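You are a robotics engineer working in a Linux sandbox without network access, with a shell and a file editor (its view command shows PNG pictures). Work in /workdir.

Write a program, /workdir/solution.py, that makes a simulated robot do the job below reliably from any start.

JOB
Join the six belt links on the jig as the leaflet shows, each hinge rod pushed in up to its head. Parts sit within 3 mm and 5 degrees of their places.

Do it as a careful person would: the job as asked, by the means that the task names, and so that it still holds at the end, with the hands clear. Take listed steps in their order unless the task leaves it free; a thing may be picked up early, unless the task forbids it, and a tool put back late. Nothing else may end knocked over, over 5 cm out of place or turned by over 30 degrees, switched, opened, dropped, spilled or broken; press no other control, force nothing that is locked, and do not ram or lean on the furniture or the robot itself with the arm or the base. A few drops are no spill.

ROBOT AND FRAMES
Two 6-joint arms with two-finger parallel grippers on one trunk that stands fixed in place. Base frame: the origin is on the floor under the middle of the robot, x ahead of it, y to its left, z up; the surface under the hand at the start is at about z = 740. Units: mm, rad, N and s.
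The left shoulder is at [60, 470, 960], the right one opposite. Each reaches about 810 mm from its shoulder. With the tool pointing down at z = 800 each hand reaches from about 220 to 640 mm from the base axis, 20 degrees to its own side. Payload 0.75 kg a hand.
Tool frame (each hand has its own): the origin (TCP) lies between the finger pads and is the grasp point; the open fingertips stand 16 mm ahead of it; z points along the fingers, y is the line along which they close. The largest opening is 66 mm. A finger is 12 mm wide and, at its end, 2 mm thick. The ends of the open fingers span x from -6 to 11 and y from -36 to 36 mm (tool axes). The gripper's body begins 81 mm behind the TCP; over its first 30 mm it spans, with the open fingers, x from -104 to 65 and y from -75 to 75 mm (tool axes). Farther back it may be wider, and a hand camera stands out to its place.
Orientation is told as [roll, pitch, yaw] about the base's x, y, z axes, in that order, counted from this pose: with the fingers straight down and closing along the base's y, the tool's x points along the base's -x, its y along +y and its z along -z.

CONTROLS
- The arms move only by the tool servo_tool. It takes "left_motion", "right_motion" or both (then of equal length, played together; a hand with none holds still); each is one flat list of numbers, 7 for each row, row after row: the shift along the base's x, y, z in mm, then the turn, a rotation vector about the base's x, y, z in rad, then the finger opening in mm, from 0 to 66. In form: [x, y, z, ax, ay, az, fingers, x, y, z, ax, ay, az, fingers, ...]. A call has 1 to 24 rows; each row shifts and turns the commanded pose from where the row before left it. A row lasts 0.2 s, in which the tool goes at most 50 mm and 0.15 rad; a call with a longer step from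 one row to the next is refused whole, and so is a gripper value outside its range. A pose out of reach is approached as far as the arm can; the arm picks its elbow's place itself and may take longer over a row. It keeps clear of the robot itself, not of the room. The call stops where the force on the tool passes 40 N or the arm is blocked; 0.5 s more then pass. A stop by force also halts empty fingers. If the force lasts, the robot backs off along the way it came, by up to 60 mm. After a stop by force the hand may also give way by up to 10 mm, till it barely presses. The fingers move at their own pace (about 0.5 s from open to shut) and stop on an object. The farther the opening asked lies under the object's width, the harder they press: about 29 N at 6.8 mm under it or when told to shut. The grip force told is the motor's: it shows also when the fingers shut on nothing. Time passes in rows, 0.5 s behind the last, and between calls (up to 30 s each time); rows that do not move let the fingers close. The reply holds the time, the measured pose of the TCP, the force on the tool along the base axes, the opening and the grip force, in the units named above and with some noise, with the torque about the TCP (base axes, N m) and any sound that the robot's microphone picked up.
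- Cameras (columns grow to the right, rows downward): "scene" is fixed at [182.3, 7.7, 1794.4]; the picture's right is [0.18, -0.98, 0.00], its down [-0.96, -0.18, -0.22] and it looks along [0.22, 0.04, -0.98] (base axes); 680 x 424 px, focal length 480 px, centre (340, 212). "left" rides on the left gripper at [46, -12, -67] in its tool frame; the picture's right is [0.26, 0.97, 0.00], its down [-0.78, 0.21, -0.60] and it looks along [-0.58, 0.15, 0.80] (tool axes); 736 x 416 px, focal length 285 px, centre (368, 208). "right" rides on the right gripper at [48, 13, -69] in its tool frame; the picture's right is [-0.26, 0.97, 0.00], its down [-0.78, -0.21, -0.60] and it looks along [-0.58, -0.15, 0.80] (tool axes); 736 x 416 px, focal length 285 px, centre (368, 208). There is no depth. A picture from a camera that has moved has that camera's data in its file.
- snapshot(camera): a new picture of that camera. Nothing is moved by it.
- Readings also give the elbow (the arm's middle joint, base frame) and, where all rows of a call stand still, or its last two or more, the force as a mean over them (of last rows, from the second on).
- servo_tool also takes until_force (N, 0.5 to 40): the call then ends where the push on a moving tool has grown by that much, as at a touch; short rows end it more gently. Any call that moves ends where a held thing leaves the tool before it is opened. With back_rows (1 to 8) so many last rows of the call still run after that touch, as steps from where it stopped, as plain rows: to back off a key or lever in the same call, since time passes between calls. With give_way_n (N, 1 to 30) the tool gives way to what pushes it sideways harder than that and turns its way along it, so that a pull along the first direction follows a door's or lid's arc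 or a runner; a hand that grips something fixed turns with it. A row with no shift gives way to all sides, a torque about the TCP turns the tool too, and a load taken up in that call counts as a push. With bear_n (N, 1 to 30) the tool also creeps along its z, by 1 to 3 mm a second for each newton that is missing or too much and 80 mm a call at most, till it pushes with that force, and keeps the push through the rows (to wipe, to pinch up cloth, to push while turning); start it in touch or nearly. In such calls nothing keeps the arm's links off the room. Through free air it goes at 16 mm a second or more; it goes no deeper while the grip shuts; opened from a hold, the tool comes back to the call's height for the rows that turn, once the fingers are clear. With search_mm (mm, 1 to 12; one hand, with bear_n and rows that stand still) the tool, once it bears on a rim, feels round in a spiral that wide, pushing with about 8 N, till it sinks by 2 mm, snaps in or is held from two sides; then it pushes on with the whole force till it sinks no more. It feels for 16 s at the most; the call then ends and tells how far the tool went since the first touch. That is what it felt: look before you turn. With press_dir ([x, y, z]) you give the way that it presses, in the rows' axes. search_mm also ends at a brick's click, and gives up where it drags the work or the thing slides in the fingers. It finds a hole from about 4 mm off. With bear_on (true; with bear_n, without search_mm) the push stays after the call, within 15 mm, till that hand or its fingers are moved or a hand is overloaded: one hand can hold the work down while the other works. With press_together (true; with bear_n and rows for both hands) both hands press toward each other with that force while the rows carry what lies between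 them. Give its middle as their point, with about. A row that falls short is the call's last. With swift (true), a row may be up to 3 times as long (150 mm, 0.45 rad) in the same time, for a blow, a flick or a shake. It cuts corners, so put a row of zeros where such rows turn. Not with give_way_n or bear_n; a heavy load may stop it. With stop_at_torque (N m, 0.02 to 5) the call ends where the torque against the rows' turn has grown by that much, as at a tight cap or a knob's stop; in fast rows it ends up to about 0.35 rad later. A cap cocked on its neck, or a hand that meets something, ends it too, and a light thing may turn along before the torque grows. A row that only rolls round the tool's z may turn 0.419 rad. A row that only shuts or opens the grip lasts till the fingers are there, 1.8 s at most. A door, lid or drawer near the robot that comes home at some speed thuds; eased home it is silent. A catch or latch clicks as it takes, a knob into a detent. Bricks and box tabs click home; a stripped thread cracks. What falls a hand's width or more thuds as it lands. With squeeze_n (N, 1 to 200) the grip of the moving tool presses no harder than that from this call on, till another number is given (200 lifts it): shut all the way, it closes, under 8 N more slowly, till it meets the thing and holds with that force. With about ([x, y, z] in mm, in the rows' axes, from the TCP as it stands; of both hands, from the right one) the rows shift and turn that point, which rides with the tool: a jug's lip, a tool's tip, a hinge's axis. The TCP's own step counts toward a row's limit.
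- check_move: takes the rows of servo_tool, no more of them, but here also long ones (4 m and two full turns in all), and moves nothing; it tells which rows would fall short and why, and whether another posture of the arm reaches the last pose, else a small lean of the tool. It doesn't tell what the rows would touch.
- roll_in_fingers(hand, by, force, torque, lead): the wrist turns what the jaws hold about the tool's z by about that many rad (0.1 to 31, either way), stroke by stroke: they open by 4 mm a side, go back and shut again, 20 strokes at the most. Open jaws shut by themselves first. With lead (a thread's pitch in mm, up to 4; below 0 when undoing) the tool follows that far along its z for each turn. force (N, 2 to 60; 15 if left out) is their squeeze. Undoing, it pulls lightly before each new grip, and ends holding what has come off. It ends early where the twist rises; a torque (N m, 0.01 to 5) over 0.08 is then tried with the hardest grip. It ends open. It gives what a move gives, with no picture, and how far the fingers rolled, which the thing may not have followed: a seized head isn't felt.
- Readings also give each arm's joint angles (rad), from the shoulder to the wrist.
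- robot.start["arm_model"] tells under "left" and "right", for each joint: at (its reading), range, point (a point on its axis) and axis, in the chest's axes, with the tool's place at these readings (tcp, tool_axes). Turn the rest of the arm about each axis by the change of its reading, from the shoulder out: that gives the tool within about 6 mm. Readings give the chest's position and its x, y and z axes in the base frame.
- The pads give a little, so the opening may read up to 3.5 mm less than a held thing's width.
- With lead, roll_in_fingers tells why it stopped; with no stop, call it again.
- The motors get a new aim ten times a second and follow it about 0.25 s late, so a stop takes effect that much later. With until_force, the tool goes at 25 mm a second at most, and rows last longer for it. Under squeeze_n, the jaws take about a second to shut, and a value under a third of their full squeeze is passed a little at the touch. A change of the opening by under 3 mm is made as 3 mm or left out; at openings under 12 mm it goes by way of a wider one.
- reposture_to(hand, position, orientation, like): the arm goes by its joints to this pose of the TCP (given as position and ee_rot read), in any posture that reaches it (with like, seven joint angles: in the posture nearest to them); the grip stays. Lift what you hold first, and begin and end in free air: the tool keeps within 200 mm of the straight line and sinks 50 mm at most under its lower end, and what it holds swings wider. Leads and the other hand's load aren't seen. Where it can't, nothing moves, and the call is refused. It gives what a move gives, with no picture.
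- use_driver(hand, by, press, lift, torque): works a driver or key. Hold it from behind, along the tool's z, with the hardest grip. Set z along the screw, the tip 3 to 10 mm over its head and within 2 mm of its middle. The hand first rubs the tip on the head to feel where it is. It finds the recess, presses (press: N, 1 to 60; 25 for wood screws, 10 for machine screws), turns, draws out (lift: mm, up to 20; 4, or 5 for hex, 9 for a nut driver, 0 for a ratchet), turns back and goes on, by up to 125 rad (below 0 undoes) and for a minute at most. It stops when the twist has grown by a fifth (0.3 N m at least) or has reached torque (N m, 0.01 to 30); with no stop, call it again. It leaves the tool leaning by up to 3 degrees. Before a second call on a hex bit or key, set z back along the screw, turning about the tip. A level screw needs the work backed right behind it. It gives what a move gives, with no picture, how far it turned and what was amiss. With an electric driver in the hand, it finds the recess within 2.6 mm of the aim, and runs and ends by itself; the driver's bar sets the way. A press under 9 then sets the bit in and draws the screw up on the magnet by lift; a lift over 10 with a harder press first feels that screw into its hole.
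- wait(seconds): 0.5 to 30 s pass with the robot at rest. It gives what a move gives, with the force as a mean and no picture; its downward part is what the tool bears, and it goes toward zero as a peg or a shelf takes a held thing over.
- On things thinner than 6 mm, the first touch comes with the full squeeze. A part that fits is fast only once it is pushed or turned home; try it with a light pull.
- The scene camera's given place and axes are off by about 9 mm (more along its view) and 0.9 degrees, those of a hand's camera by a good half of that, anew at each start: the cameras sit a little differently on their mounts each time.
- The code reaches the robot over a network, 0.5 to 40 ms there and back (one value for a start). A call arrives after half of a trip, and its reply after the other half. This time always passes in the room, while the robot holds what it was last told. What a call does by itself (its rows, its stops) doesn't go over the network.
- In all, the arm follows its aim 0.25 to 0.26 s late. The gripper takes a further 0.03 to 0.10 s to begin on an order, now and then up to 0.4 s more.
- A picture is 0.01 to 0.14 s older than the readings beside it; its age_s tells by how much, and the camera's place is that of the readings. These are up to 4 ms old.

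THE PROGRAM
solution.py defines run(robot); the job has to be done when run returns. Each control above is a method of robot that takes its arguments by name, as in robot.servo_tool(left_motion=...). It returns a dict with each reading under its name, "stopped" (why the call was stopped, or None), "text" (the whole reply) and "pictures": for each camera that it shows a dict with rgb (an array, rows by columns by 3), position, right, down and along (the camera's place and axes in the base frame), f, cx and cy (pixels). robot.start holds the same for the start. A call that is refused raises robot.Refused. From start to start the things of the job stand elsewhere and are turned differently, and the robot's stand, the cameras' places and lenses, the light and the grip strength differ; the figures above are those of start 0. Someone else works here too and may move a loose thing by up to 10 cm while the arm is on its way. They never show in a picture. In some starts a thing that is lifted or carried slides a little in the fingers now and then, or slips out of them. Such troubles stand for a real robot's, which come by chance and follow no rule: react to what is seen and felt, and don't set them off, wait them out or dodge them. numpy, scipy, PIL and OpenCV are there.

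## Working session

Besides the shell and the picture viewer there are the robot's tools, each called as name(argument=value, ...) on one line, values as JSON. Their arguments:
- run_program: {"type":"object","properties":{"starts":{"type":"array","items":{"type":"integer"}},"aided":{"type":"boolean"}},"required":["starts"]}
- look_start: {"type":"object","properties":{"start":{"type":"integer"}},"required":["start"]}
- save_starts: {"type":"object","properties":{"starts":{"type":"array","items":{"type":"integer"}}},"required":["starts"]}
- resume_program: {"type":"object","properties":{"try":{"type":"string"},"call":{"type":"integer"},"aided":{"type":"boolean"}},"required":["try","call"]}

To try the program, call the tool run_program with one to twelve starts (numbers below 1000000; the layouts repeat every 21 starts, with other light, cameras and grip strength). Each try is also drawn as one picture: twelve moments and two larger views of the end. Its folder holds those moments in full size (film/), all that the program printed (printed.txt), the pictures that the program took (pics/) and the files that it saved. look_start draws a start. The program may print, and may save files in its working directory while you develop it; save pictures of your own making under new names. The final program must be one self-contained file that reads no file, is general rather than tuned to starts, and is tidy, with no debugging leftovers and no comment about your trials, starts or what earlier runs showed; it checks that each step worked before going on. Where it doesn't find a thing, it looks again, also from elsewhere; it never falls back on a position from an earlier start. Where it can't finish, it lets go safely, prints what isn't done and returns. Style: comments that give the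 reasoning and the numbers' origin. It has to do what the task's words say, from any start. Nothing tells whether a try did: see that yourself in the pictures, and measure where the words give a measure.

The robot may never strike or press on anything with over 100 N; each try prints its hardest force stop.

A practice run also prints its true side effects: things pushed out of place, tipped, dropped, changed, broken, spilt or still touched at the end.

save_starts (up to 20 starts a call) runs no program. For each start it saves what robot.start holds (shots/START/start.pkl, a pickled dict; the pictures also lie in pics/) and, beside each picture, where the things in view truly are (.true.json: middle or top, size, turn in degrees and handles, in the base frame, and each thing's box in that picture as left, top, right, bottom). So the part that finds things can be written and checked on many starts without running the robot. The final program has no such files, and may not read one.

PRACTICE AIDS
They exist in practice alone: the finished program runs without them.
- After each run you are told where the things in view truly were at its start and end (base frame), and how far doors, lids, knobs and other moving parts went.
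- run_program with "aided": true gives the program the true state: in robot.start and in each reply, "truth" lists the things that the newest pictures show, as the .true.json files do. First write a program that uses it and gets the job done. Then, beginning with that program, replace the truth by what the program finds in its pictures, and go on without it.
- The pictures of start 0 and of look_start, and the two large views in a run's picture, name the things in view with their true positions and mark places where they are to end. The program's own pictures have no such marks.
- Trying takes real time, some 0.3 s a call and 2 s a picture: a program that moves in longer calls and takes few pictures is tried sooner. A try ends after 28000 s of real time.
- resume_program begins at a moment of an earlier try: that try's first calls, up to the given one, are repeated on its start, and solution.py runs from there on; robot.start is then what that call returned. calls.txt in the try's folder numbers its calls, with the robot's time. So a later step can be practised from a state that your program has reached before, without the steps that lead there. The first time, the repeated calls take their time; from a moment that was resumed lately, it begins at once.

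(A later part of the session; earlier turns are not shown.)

```bash
cd /workdir; for s in 5 10; do grep -B9 -m1 MISHAP runs/014_start$s/log.txt | grep -v learn| cut -c1-130; done; echo; grep -E "SURVEY|TAKE|MISHAP" runs/014_start7/log.txt | tail -22 | head -14| cut -c1-140; echo; grep -B14 -m1 MISHAP runs/014_start1/log.txt | grep -v learn| cut -c1-130
```

```text
[223|497]     approach left ok=True n=1 miss [1.2 0.8 0.3] turn [ 0.1 -0.1  0.1] lag [-12.3   3.2 -33.4 -10.6  18.5   1.2] F [ 1.2
[225|498]     fit59 check_link_in_hand sc 0.73 n 301 mv [ 0. -0. -0.][-0.   0.1  0. ] sd [0.1 0.1 0.1][0.1 0.1 0.1]
[225|498]     fit60 sight_jig sc 0.74 n 451 mv [-0.4  0.2  0.4][0.1 0.  0.1] sd [0.1 0.1 0.1][0.1 0.1 0. ]
[228|507]     approach left ok=True n=3 miss [-0.2 -0.6 -0.9] turn [-0.   0.1 -0.2] lag [ -8.8   2.4 -33.5  -6.6  20.1  -4.2] F [-
[230|510]     grip left 22.0 -> 21.9 miss before [ 0.6 -0.5 -1.8] F [ 2.4 -2.9  1.7]
[233|513]     fit61 sight_jig sc 0.74 n 409 mv [0.7 0.4 0.5][-0.2 -0.1  0. ] sd [0.2 0.1 0.3][0.1 0.1 0.1]
[233|513]     fit62 seat_link sc 0.74 n 172 mv [ 0.3 -1.9  0.8][ 0.2 -0.1 -0.1] sd [0.2 0.5 0.4][0.4 0.2 0.2]
[233|513] MISHAP the link lies askew on the jig ['run', 'run', 'work', 'move_a_link', 'seat_link']
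[65|155]     fit15 check_link_in_hand sc 0.62 n 209 mv [-0. -0.  0.][-0.1 -0.1 -0. ] sd [0.1 0.1 0.1][0.2 0.3 0.1]
[65|155]     fit16 sight_jig sc 0.86 n 102 mv [-0.3  0.4 -0.4][0.  0.1 0.2] sd [0.3 0.3 0.3][0.2 0.2 0.1]
[66|158]     approach left ok=True n=1 miss [0.5 0.1 0.2] turn [ 0.  -0.1 -0. ] lag [ -6.9   6.5 -14.9  13.2   4.6 -22.9] F [ 0.7 
[68|159]     fit17 check_link_in_hand sc 0.61 n 209 mv [ 0.  -0.  -0.1][-0.  0. -0.] sd [0.  0.1 0.1][0.2 0.3 0.1]
[68|159]     fit18 sight_jig sc 0.91 n 97 mv [-0.2 -0.2  0.1][0.  0.1 0. ] sd [0.3 0.2 0.3][0.2 0.2 0.1]
[69|161]     approach left ok=True n=1 miss [0.8 0.5 0.5] turn [ 0.  -0.3 -0. ] lag [ -6.9   6.5 -14.9  13.2   4.6 -22.9] F [ 1.  
[71|165]     grip left 22.0 -> 22.0 miss before [-0.8 -0.4 -0.7] F [ 1.8 -1.   2.7]
[74|168]     fit19 sight_jig sc 0.88 n 113 mv [-0.2 -0.  -0.1][ 0. -0.  0.] sd [0.4 0.3 0.3][0.2 0.2 0.1]
[74|168]     fit20 seat_link sc 0.66 n 254 mv [-0.3  1.  -1.8][-0.  -0.4 -0.3] sd [0.1 0.2 0.4][0.4 0.2 0.1]
[74|168] MISHAP the link lies askew on the jig ['run', 'run', 'work', 'move_a_link', 'seat_link']

[300|648] TAKE white right cost 0.1 at [435.7 -54.2 740. ] lean 28 tip [ 0.   8.  35.3] w 22.0 slide [0. 0. 0.] way [-0. -0. -1.]
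[342|735] SURVEY belt 5 hinged [] links [('b', 643, 294)] rods 5
[342|735] TAKE blue left cost 0.1 at [643.4 293.8 740. ] lean 28 tip [ 0.   8.  20.3] w 22.0 slide [0. 0. 0.] way [-0. -0. -1.]
[372|802] SURVEY belt 5 hinged [] links [('b', 437, -6)] rods 5
[372|802] TAKE blue right cost 0.1 at [436.9  -5.9 740. ] lean 28 tip [ 0.   8.  20.3] w 22.0 slide [0. 0. 0.] way [-0. -0. -1.]
[412|882] SURVEY belt 6 hinged [] links [] rods 5
[412|882] TAKE orange right cost 0.4 at [ 426.7 -425.1  769. ] lean 41 tip [ 0.  -6.8 -5. ] w 22.0 slide [0. 0. 0.] way [-0. -0. -1.]
[470|994] SURVEY belt 6 hinged [0] links [] rods 4
[470|994] TAKE orange right cost 0.5 at [ 403.7 -392.8  769. ] lean 41 tip [ 0.  -6.8 -5. ] w 22.0 slide [0. 0. 0.] way [-0. -0. -1.]
[527|1107] SURVEY belt 6 hinged [0, 1] links [] rods 3
[527|1107] TAKE orange right cost 1.7 at [ 379.8 -360.   769. ] lean 10 tip [ 0.  -7.9 -5. ] w 22.0 slide [0. 0. 0.] way [-0. -0. -1.]
[586|1218] SURVEY belt 6 hinged [0, 1, 2] links [] rods 2
[586|1218] MISHAP no rod is to be had ['<module>', 'run', 'run', 'work', 'move_a_rod']
[591|1227] SURVEY belt 6 hinged [0, 1, 2] links [] rods 2

[714|1440]     fit229 sight_jig sc 0.71 n 1113 mv [-0.1 -0.   0. ][0. 0. 0.] sd [0.2 0.3 0.2][0.1 0.1 0.1]
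[714|1440]     fit230 check_rod_in_hand sc 0.92 n 175 mv [-0.  -0.1  0.1][ 0.6  0.  -0. ] sd [0.1 0.4 0.2][0.3 0.  0.1]
[720|1450]     grip right 22.0 -> 21.3 miss before [12.3 -2.2  1.6] F [-3.7 -3.5  1.7]
[723|1452]     fit231 sight_jig sc 0.68 n 1110 mv [ 0.2 -0.2  0.1][-0.   0.2 -0.1] sd [0.2 0.3 0.2][0.1 0.1 0.1]
[723|1452]     fit232 check_hinge sc 0.95 n 54 mv [ -0.4 -21.   -0.5][ 0.5 -0.  -0.3] sd [0.4 0.3 0.3][1.2 0.  1.4]
[723|1452]     fit233 check_hinge sc 0.96 n 54 mv [-0.3 -8.  -0.4][ 0.6 -0.  -0.5] sd [0.4 0.3 0.4][1.2 0.  1.4]
[723|1452]     fit234 check_hinge sc 0.76 n 49 mv [-0.2 -0.8 -0.3][ 0.7 -0.  -0.6] sd [0.4 0.8 0.4][1.2 0.  1.4]
[723|1452]     fit235 check_hinge sc 0.72 n 57 mv [-0.2  0.3 -0.2][ 0.9 -0.  -0.9] sd [0.4 0.3 0.4][1.2 0.  1.3]
[723|1452]     fit236 check_hinge sc 0.44 n 46 mv [0.2 2.6 0.3][-2.   0.   1.7] sd [0.5 5.3 0.4][1.2 0.  1.4]
[723|1452]     fit237 check_hinge sc 0.52 n 63 mv [-0.2  1.4 -0.3][ 0.6 -0.  -0.6] sd [0.4 1.  0.4][1.3 0.  1.4]
[723|1452]     fit238 check_hinge sc 0.44 n 85 mv [-0.2  1.3 -0.2][ 0.8 -0.  -0.7] sd [0.4 1.1 0.4][1.2 0.  1.3]
[731|1482] SURVEY belt 6 hinged [0, 1, 2, 3, 4] links [] rods 0
[731|1482] MISHAP the hinge can't be watched ['run', 'work', 'move_a_rod', 'push_home', 'post_watcher']
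```

```bash
cd /workdir; grep -E "SURVEY|TAKE|MISHAP|TEXT" runs/014_start2/log.txt | sed -n '13,42p' | cut -c1-150;  echo; grep -E "SURVEY|TAKE|MISHAP|TEXT" runs/014_start19/log.txt | cut -c1-150
```

```text
[197|462] TAKE blue left cost 0.3 at [558.1  43.5 740. ] lean 35 tip [ 0.   8.  20.9] w 22.0 slide [0. 0. 0.] way [-0. -0. -1.]
[225|527] SURVEY belt 1 hinged [] links [('b', 557, 42), ('b', 379, -75), ('y', 384, 197), ('w', 425, 324), ('w', 572, 252)] rods 5
[225|527] TAKE blue left cost 0.3 at [556.7  42.1 740. ] lean 35 tip [ 0.   8.  20.9] w 22.0 slide [0. 0. 0.] way [-0. -0. -1.]
[255|595] SURVEY belt 1 hinged [] links [('b', 557, 42), ('b', 379, -75), ('y', 384, 197), ('w', 425, 324), ('w', 572, 252)] rods 5
[255|595] TAKE blue left cost 0.3 at [557.4  42.5 740. ] lean 35 tip [ 0.   8.  20.9] w 22.0 slide [0. 0. 0.] way [-0. -0. -1.]
[286|661] SURVEY belt 1 hinged [] links [('b', 558, 43), ('b', 379, -75), ('y', 384, 197), ('w', 425, 324), ('w', 572, 252)] rods 5
[286|661] TAKE blue left cost 0.3 at [558.3  43.2 740. ] lean 35 tip [ 0.   8.  20.9] w 22.0 slide [0. 0. 0.] way [-0. -0. -1.]
[316|726] SURVEY belt 1 hinged [] links [('b', 557, 43), ('b', 379, -75), ('y', 384, 197), ('w', 425, 324), ('w', 572, 252)] rods 5
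[316|726] TAKE blue left cost 0.3 at [557.5  42.5 740. ] lean 35 tip [ 0.   8.  20.9] w 22.0 slide [0. 0. 0.] way [-0. -0. -1.]
[347|793] SURVEY belt 1 hinged [] links [('b', 558, 43), ('b', 379, -75), ('y', 384, 197), ('w', 425, 324), ('w', 572, 252)] rods 5
[347|793] TAKE blue left cost 0.3 at [558.4  43.  740. ] lean 35 tip [ 0.   8.  20.9] w 22.0 slide [0. 0. 0.] way [-0. -0. -1.]
[376|857] SURVEY belt 1 hinged [] links [('b', 557, 43), ('b', 379, -75), ('y', 384, 197), ('w', 425, 324), ('w', 572, 252)] rods 5
[376|857] TAKE blue left cost 0.3 at [557.4  42.7 740. ] lean 35 tip [ 0.   8.  20.9] w 22.0 slide [0. 0. 0.] way [-0. -0. -1.]
[408|926] SURVEY belt 1 hinged [] links [('b', 560, 43), ('b', 379, -75), ('y', 384, 197), ('w', 425, 324), ('w', 572, 252)] rods 5
[408|926] TAKE blue left cost 0.3 at [559.7  42.8 740. ] lean 35 tip [ 0.   8.  20.9] w 22.0 slide [0. 0. 0.] way [-0. -0. -1.]
[437|991] SURVEY belt 1 hinged [] links [('b', 557, 42), ('b', 379, -75), ('y', 384, 197), ('w', 425, 324), ('w', 572, 252)] rods 5
[437|991] TAKE blue left cost 0.3 at [557.2  41.7 740. ] lean 35 tip [ 0.   8.  20.9] w 22.0 slide [0. 0. 0.] way [-0. -0. -1.]
[472|1066] SURVEY belt 1 hinged [] links [('b', 557, 42), ('b', 379, -75), ('y', 384, 197), ('w', 425, 324), ('w', 572, 252)] rods 5
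[472|1066] TAKE blue left cost 0.3 at [556.9  41.5 740. ] lean 35 tip [ 0.   8.  20.9] w 22.0 slide [0. 0. 0.] way [-0. -0. -1.]
[504|1134] SURVEY belt 1 hinged [] links [('b', 560, 41), ('b', 379, -75), ('y', 384, 197), ('w', 425, 324), ('w', 572, 252)] rods 5
[504|1134] TAKE blue left cost 0.3 at [560.1  40.8 740. ] lean 35 tip [ 0.   8.  20.9] w 22.0 slide [0. 0. 0.] way [-0. -0. -1.]
[534|1202] SURVEY belt 1 hinged [] links [('b', 558, 44), ('b', 379, -75), ('y', 384, 197), ('w', 425, 324), ('w', 572, 252)] rods 5
[534|1202] TAKE blue left cost 0.3 at [557.6  43.8 740. ] lean 35 tip [ 0.   8.  20.9] w 22.0 slide [0. 0. 0.] way [-0. -0. -1.]
[568|1282] SURVEY belt 1 hinged [] links [('b', 559, 42), ('b', 379, -75), ('y', 384, 197), ('w', 425, 324), ('w', 572, 252)] rods 5
[568|1282] TAKE blue left cost 0.3 at [559.4  41.9 740. ] lean 35 tip [ 0.   8.  20.9] w 22.0 slide [0. 0. 0.] way [-0. -0. -1.]
[599|1347] SURVEY belt 1 hinged [] links [('b', 561, 40), ('b', 379, -75), ('y', 384, 197), ('w', 425, 324), ('w', 572, 252)] rods 5
[599|1347] TAKE blue left cost 0.3 at [560.9  39.5 740. ] lean 35 tip [ 0.   8.  20.9] w 22.0 slide [0. 0. 0.] way [-0. -0. -1.]
[631|1420] SURVEY belt 1 hinged [] links [('b', 560, 39), ('b', 379, -75), ('y', 384, 197), ('w', 425, 324), ('w', 572, 252)] rods 5
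[631|1420] TAKE blue left cost 0.3 at [559.5  39.5 740. ] lean 35 tip [ 0.   8.  20.9] w 22.0 slide [0. 0. 0.] way [-0. -0. -1.]
[661|1488] SURVEY belt 1 hinged [] links [('b', 561, 40), ('b', 379, -75), ('y', 384, 197), ('w', 425, 324), ('w', 572, 252)] rods 5

[12|32] SURVEY belt 0 hinged [] links [('b', 351, 215), ('b', 621, 371), ('b', 316, 28), ('y', 307, 523), ('w', 594, 273), ('w', 412, 358)] rods 5
[41|113] SURVEY belt 0 hinged [] links [('b', 351, 215), ('b', 621, 371), ('b', 316, 28), ('y', 307, 523), ('w', 594, 273), ('w', 412, 358)] rods 5
[41|113] TAKE blue left cost 0.1 at [350.9 214.8 740. ] lean 28 tip [ 0.   8.  20.3] w 22.0 slide [0. 0. 0.] way [-0. -0. -1.]
[85|202] SURVEY belt 1 hinged [] links [('b', 621, 371), ('b', 316, 28), ('y', 307, 523), ('w', 594, 273), ('w', 412, 358)] rods 5
[85|202] TAKE white left cost 0.1 at [412.2 357.8 740. ] lean 28 tip [ 0.   8.  35.3] w 22.0 slide [0. 0. 0.] way [-0. -0. -1.]
[129|296] SURVEY belt 2 hinged [] links [('b', 621, 371), ('b', 316, 28), ('y', 307, 523), ('w', 594, 273)] rods 5
[129|296] TAKE blue left cost 0.1 at [316.4  27.9 740. ] lean 28 tip [ 0.   8.  20.3] w 22.0 slide [0. 0. 0.] way [-0. -0. -1.]
[150|341] MISHAP the left arm stopped: stopped in row 9 (left hand): the held thing left the tool; the commanded pose is now the measured one ['work',
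[158|361] SURVEY belt 2 hinged [] links [('b', 362, -5), ('b', 621, 371), ('y', 307, 523), ('w', 594, 273)] rods 5
[158|361] TAKE blue left cost 0.5 at [362.2  -4.6 740. ] lean 28 tip [ 0.   8.  20.3] w 22.0 slide [0. 0. 0.] way [-0. -0. -1.]
[198|448] SURVEY belt 3 hinged [] links [('b', 621, 371), ('y', 307, 523), ('w', 594, 273)] rods 5
[198|448] TAKE yellow left cost 0.5 at [306.7 522.7 740. ] lean 46 tip [ 0.   8.  21.6] w 22.0 slide [0. 0. 0.] way [-0. -0. -1.]
[235|523] SURVEY belt 4 hinged [] links [('b', 621, 371), ('w', 594, 273)] rods 5
[235|523] TAKE white left cost 1.7 at [594.4 273.  740. ] lean 46 tip [  0.  -26.   36.6] w 22.0 slide [0. 0. 0.] way [-0. -0. -1.]
[276|610] SURVEY belt 5 hinged [] links [('b', 621, 371)] rods 5
[276|610] TAKE blue left cost 0.1 at [621.  370.9 740. ] lean 28 tip [ 0.   8.  20.3] w 22.0 slide [0. 0. 0.] way [-0. -0. -1.]
[293|645] MISHAP the left arm stopped: stopped in row 4 (left hand): the held thing left the tool; the commanded pose is now the measured one ['work',
[300|660] SURVEY belt 5 hinged [] links [('b', 647, 380)] rods 5
[300|660] TAKE blue left cost 2.3 at [646.9 380.3 740. ] lean 20 tip [-27.    7.1   4.7] w 22.0 slide [0. 0. 0.] way [-0. -0. -1.]
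[318|693] MISHAP the left arm stopped: stopped in row 4 (left hand): the held thing left the tool; the commanded pose is now the measured one ['work',
[325|708] SURVEY belt 5 hinged [] links [('b', 576, 393)] rods 5
[325|708] TAKE blue left cost 0.1 at [575.9 393.2 740. ] lean 28 tip [ 0.   8.  20.3] w 22.0 slide [0. 0. 0.] way [-0. -0. -1.]
[357|774] SURVEY belt 5 hinged [] links [('b', 365, 17)] rods 5
[357|774] TAKE blue right cost 0.1 at [365.4  17.  740. ] lean 28 tip [ 0.   8.  20.3] w 22.0 slide [0. 0. 0.] way [-0. -0. -1.]
[395|853] SURVEY belt 6 hinged [] links [] rods 5
[395|853] TAKE orange right cost 1.1 at [ 416.  -381.1  769. ] lean 41 tip [ 0.  -6.8 -5. ] w 22.0 slide [0. 0. 0.] way [-0. -0. -1.]
[451|964] SURVEY belt 6 hinged [0] links [] rods 4
[476|1037] SURVEY belt 6 hinged [0] links [] rods 4
[476|1037] TAKE orange right cost 1.4 at [ 441.3 -413.   769. ] lean 41 tip [ 0.  -6.8 -5. ] w 22.0 slide [0. 0. 0.] way [-0. -0. -1.]
[543|1161] SURVEY belt 6 hinged [0, 1] links [] rods 3
[543|1161] TAKE orange right cost 1.6 at [ 464.7 -443.3  769. ] lean 41 tip [ 0.  -6.8 -5. ] w 22.0 slide [0. 0. 0.] way [-0. -0. -1.]
[610|1288] SURVEY belt 6 hinged [0, 1, 2] links [] rods 2
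[610|1288] TAKE orange right cost 1.1 at [ 366.5 -319.3  769. ] lean 10 tip [ 0.  -7.9 -5. ] w 22.0 slide [0. 0. 0.] way [-0. -0. -1.]
[666|1397] SURVEY belt 6 hinged [0, 1, 2, 3] links [] rods 1
[666|1397] MISHAP the hinge can't be watched ['run', 'work', 'move_a_rod', 'push_home', 'post_watcher']
[672|1406] SURVEY belt 6 hinged [0, 1, 2, 3] links [] rods 1
[672|1406] MISHAP the hinge can't be watched ['run', 'work', 'move_a_rod', 'push_home', 'post_watcher']
[678|1416] SURVEY belt 6 hinged [0, 1, 2, 3] links [] rods 1
```

```bash
cd /workdir; ls; wc -l src/*.py dev/*; cat dev/build.sh; cat src/10_base.py src/20_shapes.py
```

```text
crop.py
dev
mont.py
my
ortho.py
pics
runs
shots
solution.py
src
start0
    95 src/10_base.py
   272 src/20_shapes.py
   249 src/30_view.py
   120 src/40_scene.py
   218 src/50_arm.py
   217 src/60_room.py
   242 src/70_plan.py
    51 src/75_rodplan.py
   146 src/80_links.py
   163 src/85_rods.py
    43 src/95_run.py
     5 dev/build.sh
    45 dev/dbg.py
    34 dev/exp1.py
    26 dev/exp2.py
    20 dev/exp3.py
    28 dev/exp_base.py
    62 dev/fing.py
   101 dev/hooks.py
    30 dev/kin.py
    33 dev/plan_test.py
     8 dev/resume_rods.py
    19 dev/rodplan_test.py
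    19 dev/t.py
    20 dev/t2.py
   161 dev/vis0.py
  2427 total
#!/bin/bash
# build.sh [extra files]: development build with hooks;  build.sh final: the clean file
cd /workdir
if [ "$1" = final ]; then cat src/*.py > solution.py; else cat src/*.py dev/hooks.py "$@" > solution.py; fi
python -m py_compile solution.py && echo built; rm -rf __pycache__
import itertools

import cv2
import numpy as np
from scipy.optimize import least_squares
from scipy.spatial import ConvexHull
from scipy.spatial.transform import Rotation

HANDS = ("left", "right")
UP = np.array([0.0, 0.0, 1.0])
TABLE = 740.0                   # height of the work surface, from the task


class GiveUp(Exception):
    """The job can't be carried on."""


class Mishap(Exception):
    """A step went wrong; the things have to be looked at anew."""


# ---------------------------------------------------------------- poses

def rot(axis, angle):
    c, s = np.cos(angle), np.sin(angle)
    i, j = {"x": (1, 2), "y": (2, 0), "z": (0, 1)}[axis]
    R = np.eye(3)
    R[i, i], R[i, j], R[j, i], R[j, j] = c, -s, s, c
    return R


def pose(p=(0, 0, 0), R=None):
    T = np.eye(4)
    T[:3, 3] = p
    if R is not None:
        T[:3, :3] = R
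    return T


def inv(T):
    return pose(-T[:3, :3].T @ T[:3, 3], T[:3, :3].T)


def apply(T, points):
    return np.asarray(points, float) @ T[:3, :3].T + T[:3, 3]


def twist(x):
    """The pose of a shift x[:3] and a rotation vector x[3:]."""
    return pose(x[:3], Rotation.from_rotvec(x[3:]).as_matrix())


def step(A, B):
    """Shift and rotation vector, both in the outer frame, that lead from pose A to B."""
    turn = Rotation.from_matrix(B[:3, :3] @ A[:3, :3].T).as_rotvec()
    return np.r_[B[:3, 3] - A[:3, 3], turn]


def offset(A, B):
    """Pose B as a shift and a rotation vector in the axes of A."""
    return step(np.eye(4), inv(A) @ B)


def shifted(T, by):
    return pose(by) @ T


def nudged(T, by):
    """The pose after a step as step() gives it."""
    return pose(T[:3, 3] + by[:3], Rotation.from_rotvec(by[3:]).as_matrix() @ T[:3, :3])


def between(A, B, count):
    """So many poses on the straight way from A to B, the last of them B."""
    return [nudged(A, step(A, B) * k / count) for k in range(1, count + 1)]


def wrap(angle):
    return (angle + np.pi) % (2 * np.pi) - np.pi


def norm(v):
    return float(np.linalg.norm(v))


def heading(T):
    """Direction of a part's long (y) axis over the table."""
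    return np.arctan2(T[1, 1], T[0, 1])


def flat(x, y, z, direction):
    """A level pose whose y axis points in this direction."""
    return pose((x, y, z), rot("z", direction - np.pi / 2))


# ---------------------------------------------------------------- shapes

def box(x, y, z):
    """The corners of a box with these ranges."""
    return np.array(list(itertools.product(x, y, z)), float)


def convex(corners):
    """A solid as its faces' planes, and the middle and radius of a ball around it."""
    corners = np.array(corners, float)
    planes = np.unique(ConvexHull(corners).equations.round(6), axis=0)
    middle = corners.mean(0)
    return planes, middle, np.linalg.norm(corners - middle, axis=1).max()


def wire(corners, gap):
    """Points along the twelve edges of a solid whose corners are listed like a box's."""
    pairs = [(corners[i], corners[i + bit]) for i in range(8) for bit in (1, 2, 4) if not i & bit]
    points = [np.linspace(a, b, int(norm(b - a) / gap) + 2) for a, b in pairs]
    return np.unique(np.concatenate(points).round(3), axis=0)


class Shape:
    """A part as the cameras see it: points on its edges, and solids that hide things."""

    def __init__(self, colour=None):
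        self.colour = colour
        self.edges = np.zeros((0, 4, 3))    # point, tangent, normals of the two faces
        self.rounds = []                    # cones along y, whose outline depends on the view
        self.solids = []
        self.bulk = []                      # a few coarser solids, to keep clear of
        self.skin = np.zeros((0, 3))        # points on these, for when the part is carried

    def solid(self, corners):
        self.solids.append(convex(corners))

    def keep_off(self, x, y, z):
        self.bulk.append(convex(box(x, y, z)))
        self.skin = np.r_[self.skin, wire(box(x, y, z), 10)]

    def line(self, a, b, n1, n2, gap=2.5):
        a, b = np.array(a, float), np.array(b, float)
        count = max(1, round(norm(b - a) / gap))
        rows = [(a + (b - a) * (k + 0.5) / count, (b - a) / norm(b - a), n1, n2)
                for k in range(count)]
        self.edges = np.concatenate([self.edges, rows])

    def block(self, x, y, low, z0, z1, top=None, foot=True, gap=2.5):
        """An upright block of half sizes low, tapering to the half sizes top."""
        top = top or low
        signs = ((-1, -1), (1, -1), (1, 1), (-1, 1))
        lo = np.array([(x + a * low[0], y + b * low[1], z0) for a, b in signs], float)
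        hi = np.array([(x + a * top[0], y + b * top[1], z1) for a, b in signs], float)
        sides = np.cross(np.roll(lo, -1, 0) - lo, hi - lo)
        for i in range(4):
            self.line(hi[i - 1], hi[i], sides[i - 1], (0, 0, 1), gap)
            self.line(lo[i], hi[i], sides[i - 1], sides[i], gap)
            if foot:
                self.line(lo[i - 1], lo[i], sides[i - 1], (0, 0, -1), gap)
        self.solid(np.r_[lo, hi])

    def ring(self, x, y, z, radius, face, bore=False):
        """A circle round the y direction on an end face that looks along face * y."""
        rows = []
        for a in (np.arange(14) + 0.5) * 2 * np.pi / 14:
            out, end = np.array([np.cos(a), 0, np.sin(a)]), (0, face, 0)
            rows.append(((x, y, z) + radius * out, (-out[2], 0, out[0]), end, end if bore else out))
        self.edges = np.concatenate([self.edges, rows])

    def cone(self, x, z, y0, y1, r0, r1):
        self.rounds.append((x, z, y0, y1, r0, r1))
        self.solid([(x + r * np.cos(a), y, z + r * np.sin(a))
                    for y, r in ((y0, r0), (y1, r1)) for a in np.arange(10) * np.pi / 5])

    def outline(self, eye):
        """Points and tangents of the edges that face an eye (given in the part's frame)."""
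        facing = (np.einsum("nkj,nj->nk", self.edges[:, 2:], eye - self.edges[:, 0]) > 0).any(1)
        points, tangents = [self.edges[facing, 0]], [self.edges[facing, 1]]
        for x, z, y0, y1, r0, r1 in self.rounds:
            slope = (r1 - r0) / (y1 - y0)
            cosine = (r0 + slope * (eye[1] - y0)) / max(np.hypot(eye[0] - x, eye[2] - z), 1e-6)
            if abs(cosine) >= 1:
                continue
            y = np.arange(y0 + 1, y1, 2.0)
            r = r0 + slope * (y - y0)
            for side in (-1, 1):
                a = np.arctan2(eye[2] - z, eye[0] - x) + side * np.arccos(cosine)
                points.append(np.c_[x + r * np.cos(a), y, z + r * np.sin(a)])
                tangents.append(np.tile((slope * np.cos(a), 1, slope * np.sin(a)), (len(y), 1)))
        return np.concatenate(points), np.concatenate(tangents)

    def hides(self, eye, points):
        """Which points lie behind this part for the eye (all in the part's frame)."""
        hidden = np.zeros(len(points), bool)
        rays = points - eye
        units = rays / np.linalg.norm(rays, axis=1)[:, None]
        for planes, middle, radius in self.solids:
            to = middle - eye
            near = np.flatnonzero(~hidden & (to @ to - (units @ to) ** 2 < radius ** 2))
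            if len(near):
                # The solid is taken 0.2 mm small, so that it doesn't hide its own edges.
                rate = rays[near] @ planes[:, :3].T
                cut = -(planes[:, :3] @ eye + planes[:, 3] + 0.2) / np.where(rate == 0, 1e-9, rate)
                enters = np.where(rate < 0, cut, 0).max(1)
                hidden[near] = enters < np.minimum(np.where(rate >= 0, cut, 1).min(1), 1)
        return hidden


class Thing:
    """A shape at a pose; it unpacks like the pairs that Fit and clearance take."""

    def __init__(self, shape, T):
        self.shape, self.T = shape, T

    def __iter__(self):
        return iter((self.shape, self.T))


# All sizes of parts were measured by fitting these shapes to close pictures of them.
# Links and jig: x runs along the belt, y along the hinges away from the robot, z up.
PITCH = 50.0                    # from hinge to hinge
HINGE_Z = 7.0                   # hinge axis over a link's underside
BODY_Z = 14.0                   # a link's body; its rib stands on it
HALF_WIDTH = 42.0               # from a link's middle to its end faces
RIB_TOP = {"blue": 29.0, "yellow": 29.0, "white": 50.0}
JIG_Z = TABLE + 45.0            # top of the jig's plate
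TOOTH_Z = 9.0
HEAD, HEAD_RADIUS, SHAFT = 18.0, 5.5, 83.0
ROD_Z = TABLE + 29.0            # axis of a rod that lies in the rest
# The leaflet, from left to right: its steps 2 to 4 set these down, step 5 adds the rods.
BELT = ("blue", "white", "blue", "yellow", "white", "blue")


def link_shape(colour):
    """Three knuckles a side, staggered so that the link is the same after half a turn."""
    s = Shape(colour)
    s.block(0, 0, (16.9, HALF_WIDTH), 0, BODY_Z)
    s.block(0, 0, (2.2, 40), BODY_Z, RIB_TOP[colour])
    for side, y in itertools.product((-1, 1), (-35.4, -7.1, 21.2)):
        x, y = side * PITCH / 2, side * y
        s.cone(x, HINGE_Z, y - 6.1, y + 6.1, 7.1, 7.1)
        s.solid(box((side * 16, x), (y - 6.1, y + 6.1), (0.7, 13.3)))
        for face in (-1, 1):
            s.ring(x, y + 6.1 * face, HINGE_Z, 7.1, face)
            s.ring(x, y + 6.1 * face, HINGE_Z, 3.9, face, bore=True)
            s.line((side * 17, y + 6.1 * face, 13.3), (side * 22, y + 6.1 * face, 13.3),
                   (0, 0, 1), (0, face, 0))
    s.keep_off((-32, 32), (-HALF_WIDTH, HALF_WIDTH), (0, BODY_Z))
    s.keep_off((-2.2, 2.2), (-40, 40), (BODY_Z, RIB_TOP[colour]))
    return s


def jig_shape():
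    """A plate on two legs, with a pair of tapered teeth for each link."""
    s = Shape()
    s.block(0, 0, (164, 39), -11.8, 0, gap=3)
    for k, y in itertools.product(range(6), (-26, 26)):
        s.block((k - 2.5) * PITCH, y, (5.6, 6.6), 0, 5, gap=4)
        s.block((k - 2.5) * PITCH, y, (5.6, 6.6), 5, TOOTH_Z, (3.6, 4.6), foot=False, gap=4)
    for x in (-140, 140):
        s.solid(box((x - 12, x + 12), (-20, 20), (-45, -12)))
        s.keep_off((x - 12, x + 12), (-20, 20), (-45, -12))
        s.keep_off((x, x * 1.22), (-12, 12), (-45, -38))        # the leg's foot
    s.keep_off((-164, 164), (-39, 39), (-12, 0))
    s.keep_off((-131, 131), (-32, 32), (0, TOOTH_Z))
    return s


def rod_shape():
    """Its origin is at the head's shoulder, and y runs to the point."""
    s = Shape("orange")
    s.cone(0, 0, -HEAD + 0.4, 0, 5.4, 5.4)
    s.cone(0, 0, 0, SHAFT - 6.5, 2.75, 2.75)
    s.cone(0, 0, SHAFT - 6.5, SHAFT, 2.75, 1.1)
    s.ring(0, -HEAD + 0.4, 0, 5.3, -1)
    s.ring(0, 0, 0, 5.3, 1)
    s.ring(0, SHAFT, 0, 1.1, 1)
    s.keep_off((-HEAD_RADIUS, HEAD_RADIUS), (-HEAD, 0), (-HEAD_RADIUS, HEAD_RADIUS))
    s.keep_off((-2.7, 2.7), (0, SHAFT), (-2.7, 2.7))
    return s


END_FOR_END = pose((0, SHAFT - HEAD, 0), rot("z", np.pi))


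def lying(x, y, direction):
    """A rod on the table: it rests on its head's shoulder and on the end of its shaft."""
    return flat(x, y, TABLE + HEAD_RADIUS, direction) @ pose(R=rot("x", -2.75 / 76.5))


def leaflet_shape():
    """An A3 sheet that leans back on a prop; the origin is the middle of its lower edge."""
    s = Shape()
    corners = [(-210, 0, 1), (210, 0, 1), (210, 140, 263), (-210, 140, 263)]
    for k in range(4):
        s.line(corners[k - 1], corners[k], (0, -1, 0.5), (0, -1, 0.5), 8)
    s.solid(corners + [(-210, 193, 0), (210, 193, 0)])
    s.bulk.append(convex(corners + [(-210, 193, 0), (210, 193, 0)]))
    return s


def rest_shape():
    """The rods' rest, as an obstacle only."""
    s = Shape()
    s.keep_off((-100, 100), (-32, 32), (0, 31))
    s.keep_off((-100, 100), (-40, 40), (0, 12))
    return s


# A finger in the tool frame, with y counted outward from half the opening: a wedge, and the
# round root behind it. Triangulated from the hand cameras' pictures at two openings.
FINGER_TIP = np.array([4.7, 0.0, 16.0])
FINGER_WEDGE = np.array([(9.6, 0, 16), (-0.3, 0, 16), (9.6, 1.7, 16), (-0.3, 1.7, 16),
                         (19.3, 5.7, -35.5), (-19.1, 5.2, -35.5),
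                         (19.7, 24.8, -35.5), (-19.1, 24.8, -35.5)])
FINGER_ROOT = np.array([(x, y, z) for x, z in ((19, -35), (26, -43), (27, -52), (21, -59),
                                               (11, -81), (-30, -81), (-19, -35))
                        for y in (-0.11 * (z - 16), 28)])


def finger_shape(side, grow=0.0):
    """The finger on this side of the tool's y; grow widens it as a thing that hides others."""
    s = Shape()
    for corners in (FINGER_WEDGE, FINGER_ROOT):
        spread = [c + grow * np.array(d) for c in corners
                  for d in itertools.product((-1, 1), repeat=3)]
        s.solid(np.array(spread) * (1, side, 1))
    w = FINGER_WEDGE * (1, side, 1)
    front, back, inner, outer = (1, 0, 0.18), (-1, 0, 0.2), (0, -side, -0.1), (0, side, 0.45)
    s.line(w[0], w[1], inner, inner, 1.0)
    s.line(w[1], w[5], inner, back, 1.5)
    s.line(w[0], w[4], inner, front, 1.5)
    s.line(w[2], w[6], outer, front, 1.5)
    s.bulk = s.solids
    return s


LINKS = {colour: link_shape(colour) for colour in RIB_TOP}
JIG, ROD, LEAFLET, REST = jig_shape(), rod_shape(), leaflet_shape(), rest_shape()
FINGERS = {side: finger_shape(side) for side in (-1, 1)}
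FINGER_SHADES = {side: finger_shape(side, grow=1.2) for side in (-1, 1)}


def fingers(tool, width, shapes=FINGER_SHADES):
    return [(shapes[side], tool @ pose((0, side * width / 2, 0))) for side in (-1, 1)]


# The rest of a gripper, as the other hand's camera shows it: the fingers' rail, the motors,
# the box on the far side, and the camera (on its place for either hand).
GRIPPER_BOXES = [box((-24, 24), (-75, 75), (-100, -66)), box((-35, 35), (-35, 35), (-230, -100)),
                 box((-110, -25), (-25, 25), (-137, -92)), box((24, 65), (-24, 24), (-92, -70))]
GRIPPER = Shape()
GRIPPER.solids = GRIPPER.bulk = [convex(corners) for corners in GRIPPER_BOXES]
BODY_SKIN = np.concatenate([wire(corners, 14) for corners in GRIPPER_BOXES])
FINGER_SKIN = np.r_[wire(FINGER_WEDGE, 6), wire(box((-27, 26), (5, 28), (-66, -42)), 12)]


def finger_skin(width):
    finger = FINGER_SKIN + (0, width / 2, 0)
    return np.r_[finger, finger * (1, -1, 1)]


def clearance(points, parts, enough=40.0):
    """How far the points stay from these parts, at least; more than enough isn't told."""
    least = enough
    for shape, T in parts:
        local = (points - T[:3, 3]) @ T[:3, :3]
        for planes, middle, radius in shape.bulk:
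            near = local[((local - middle) ** 2).sum(1) < (radius + enough) ** 2]
            if len(near):
                least = min(least, (near @ planes[:, :3].T + planes[:, 3]).max(1).min())
    return least
```

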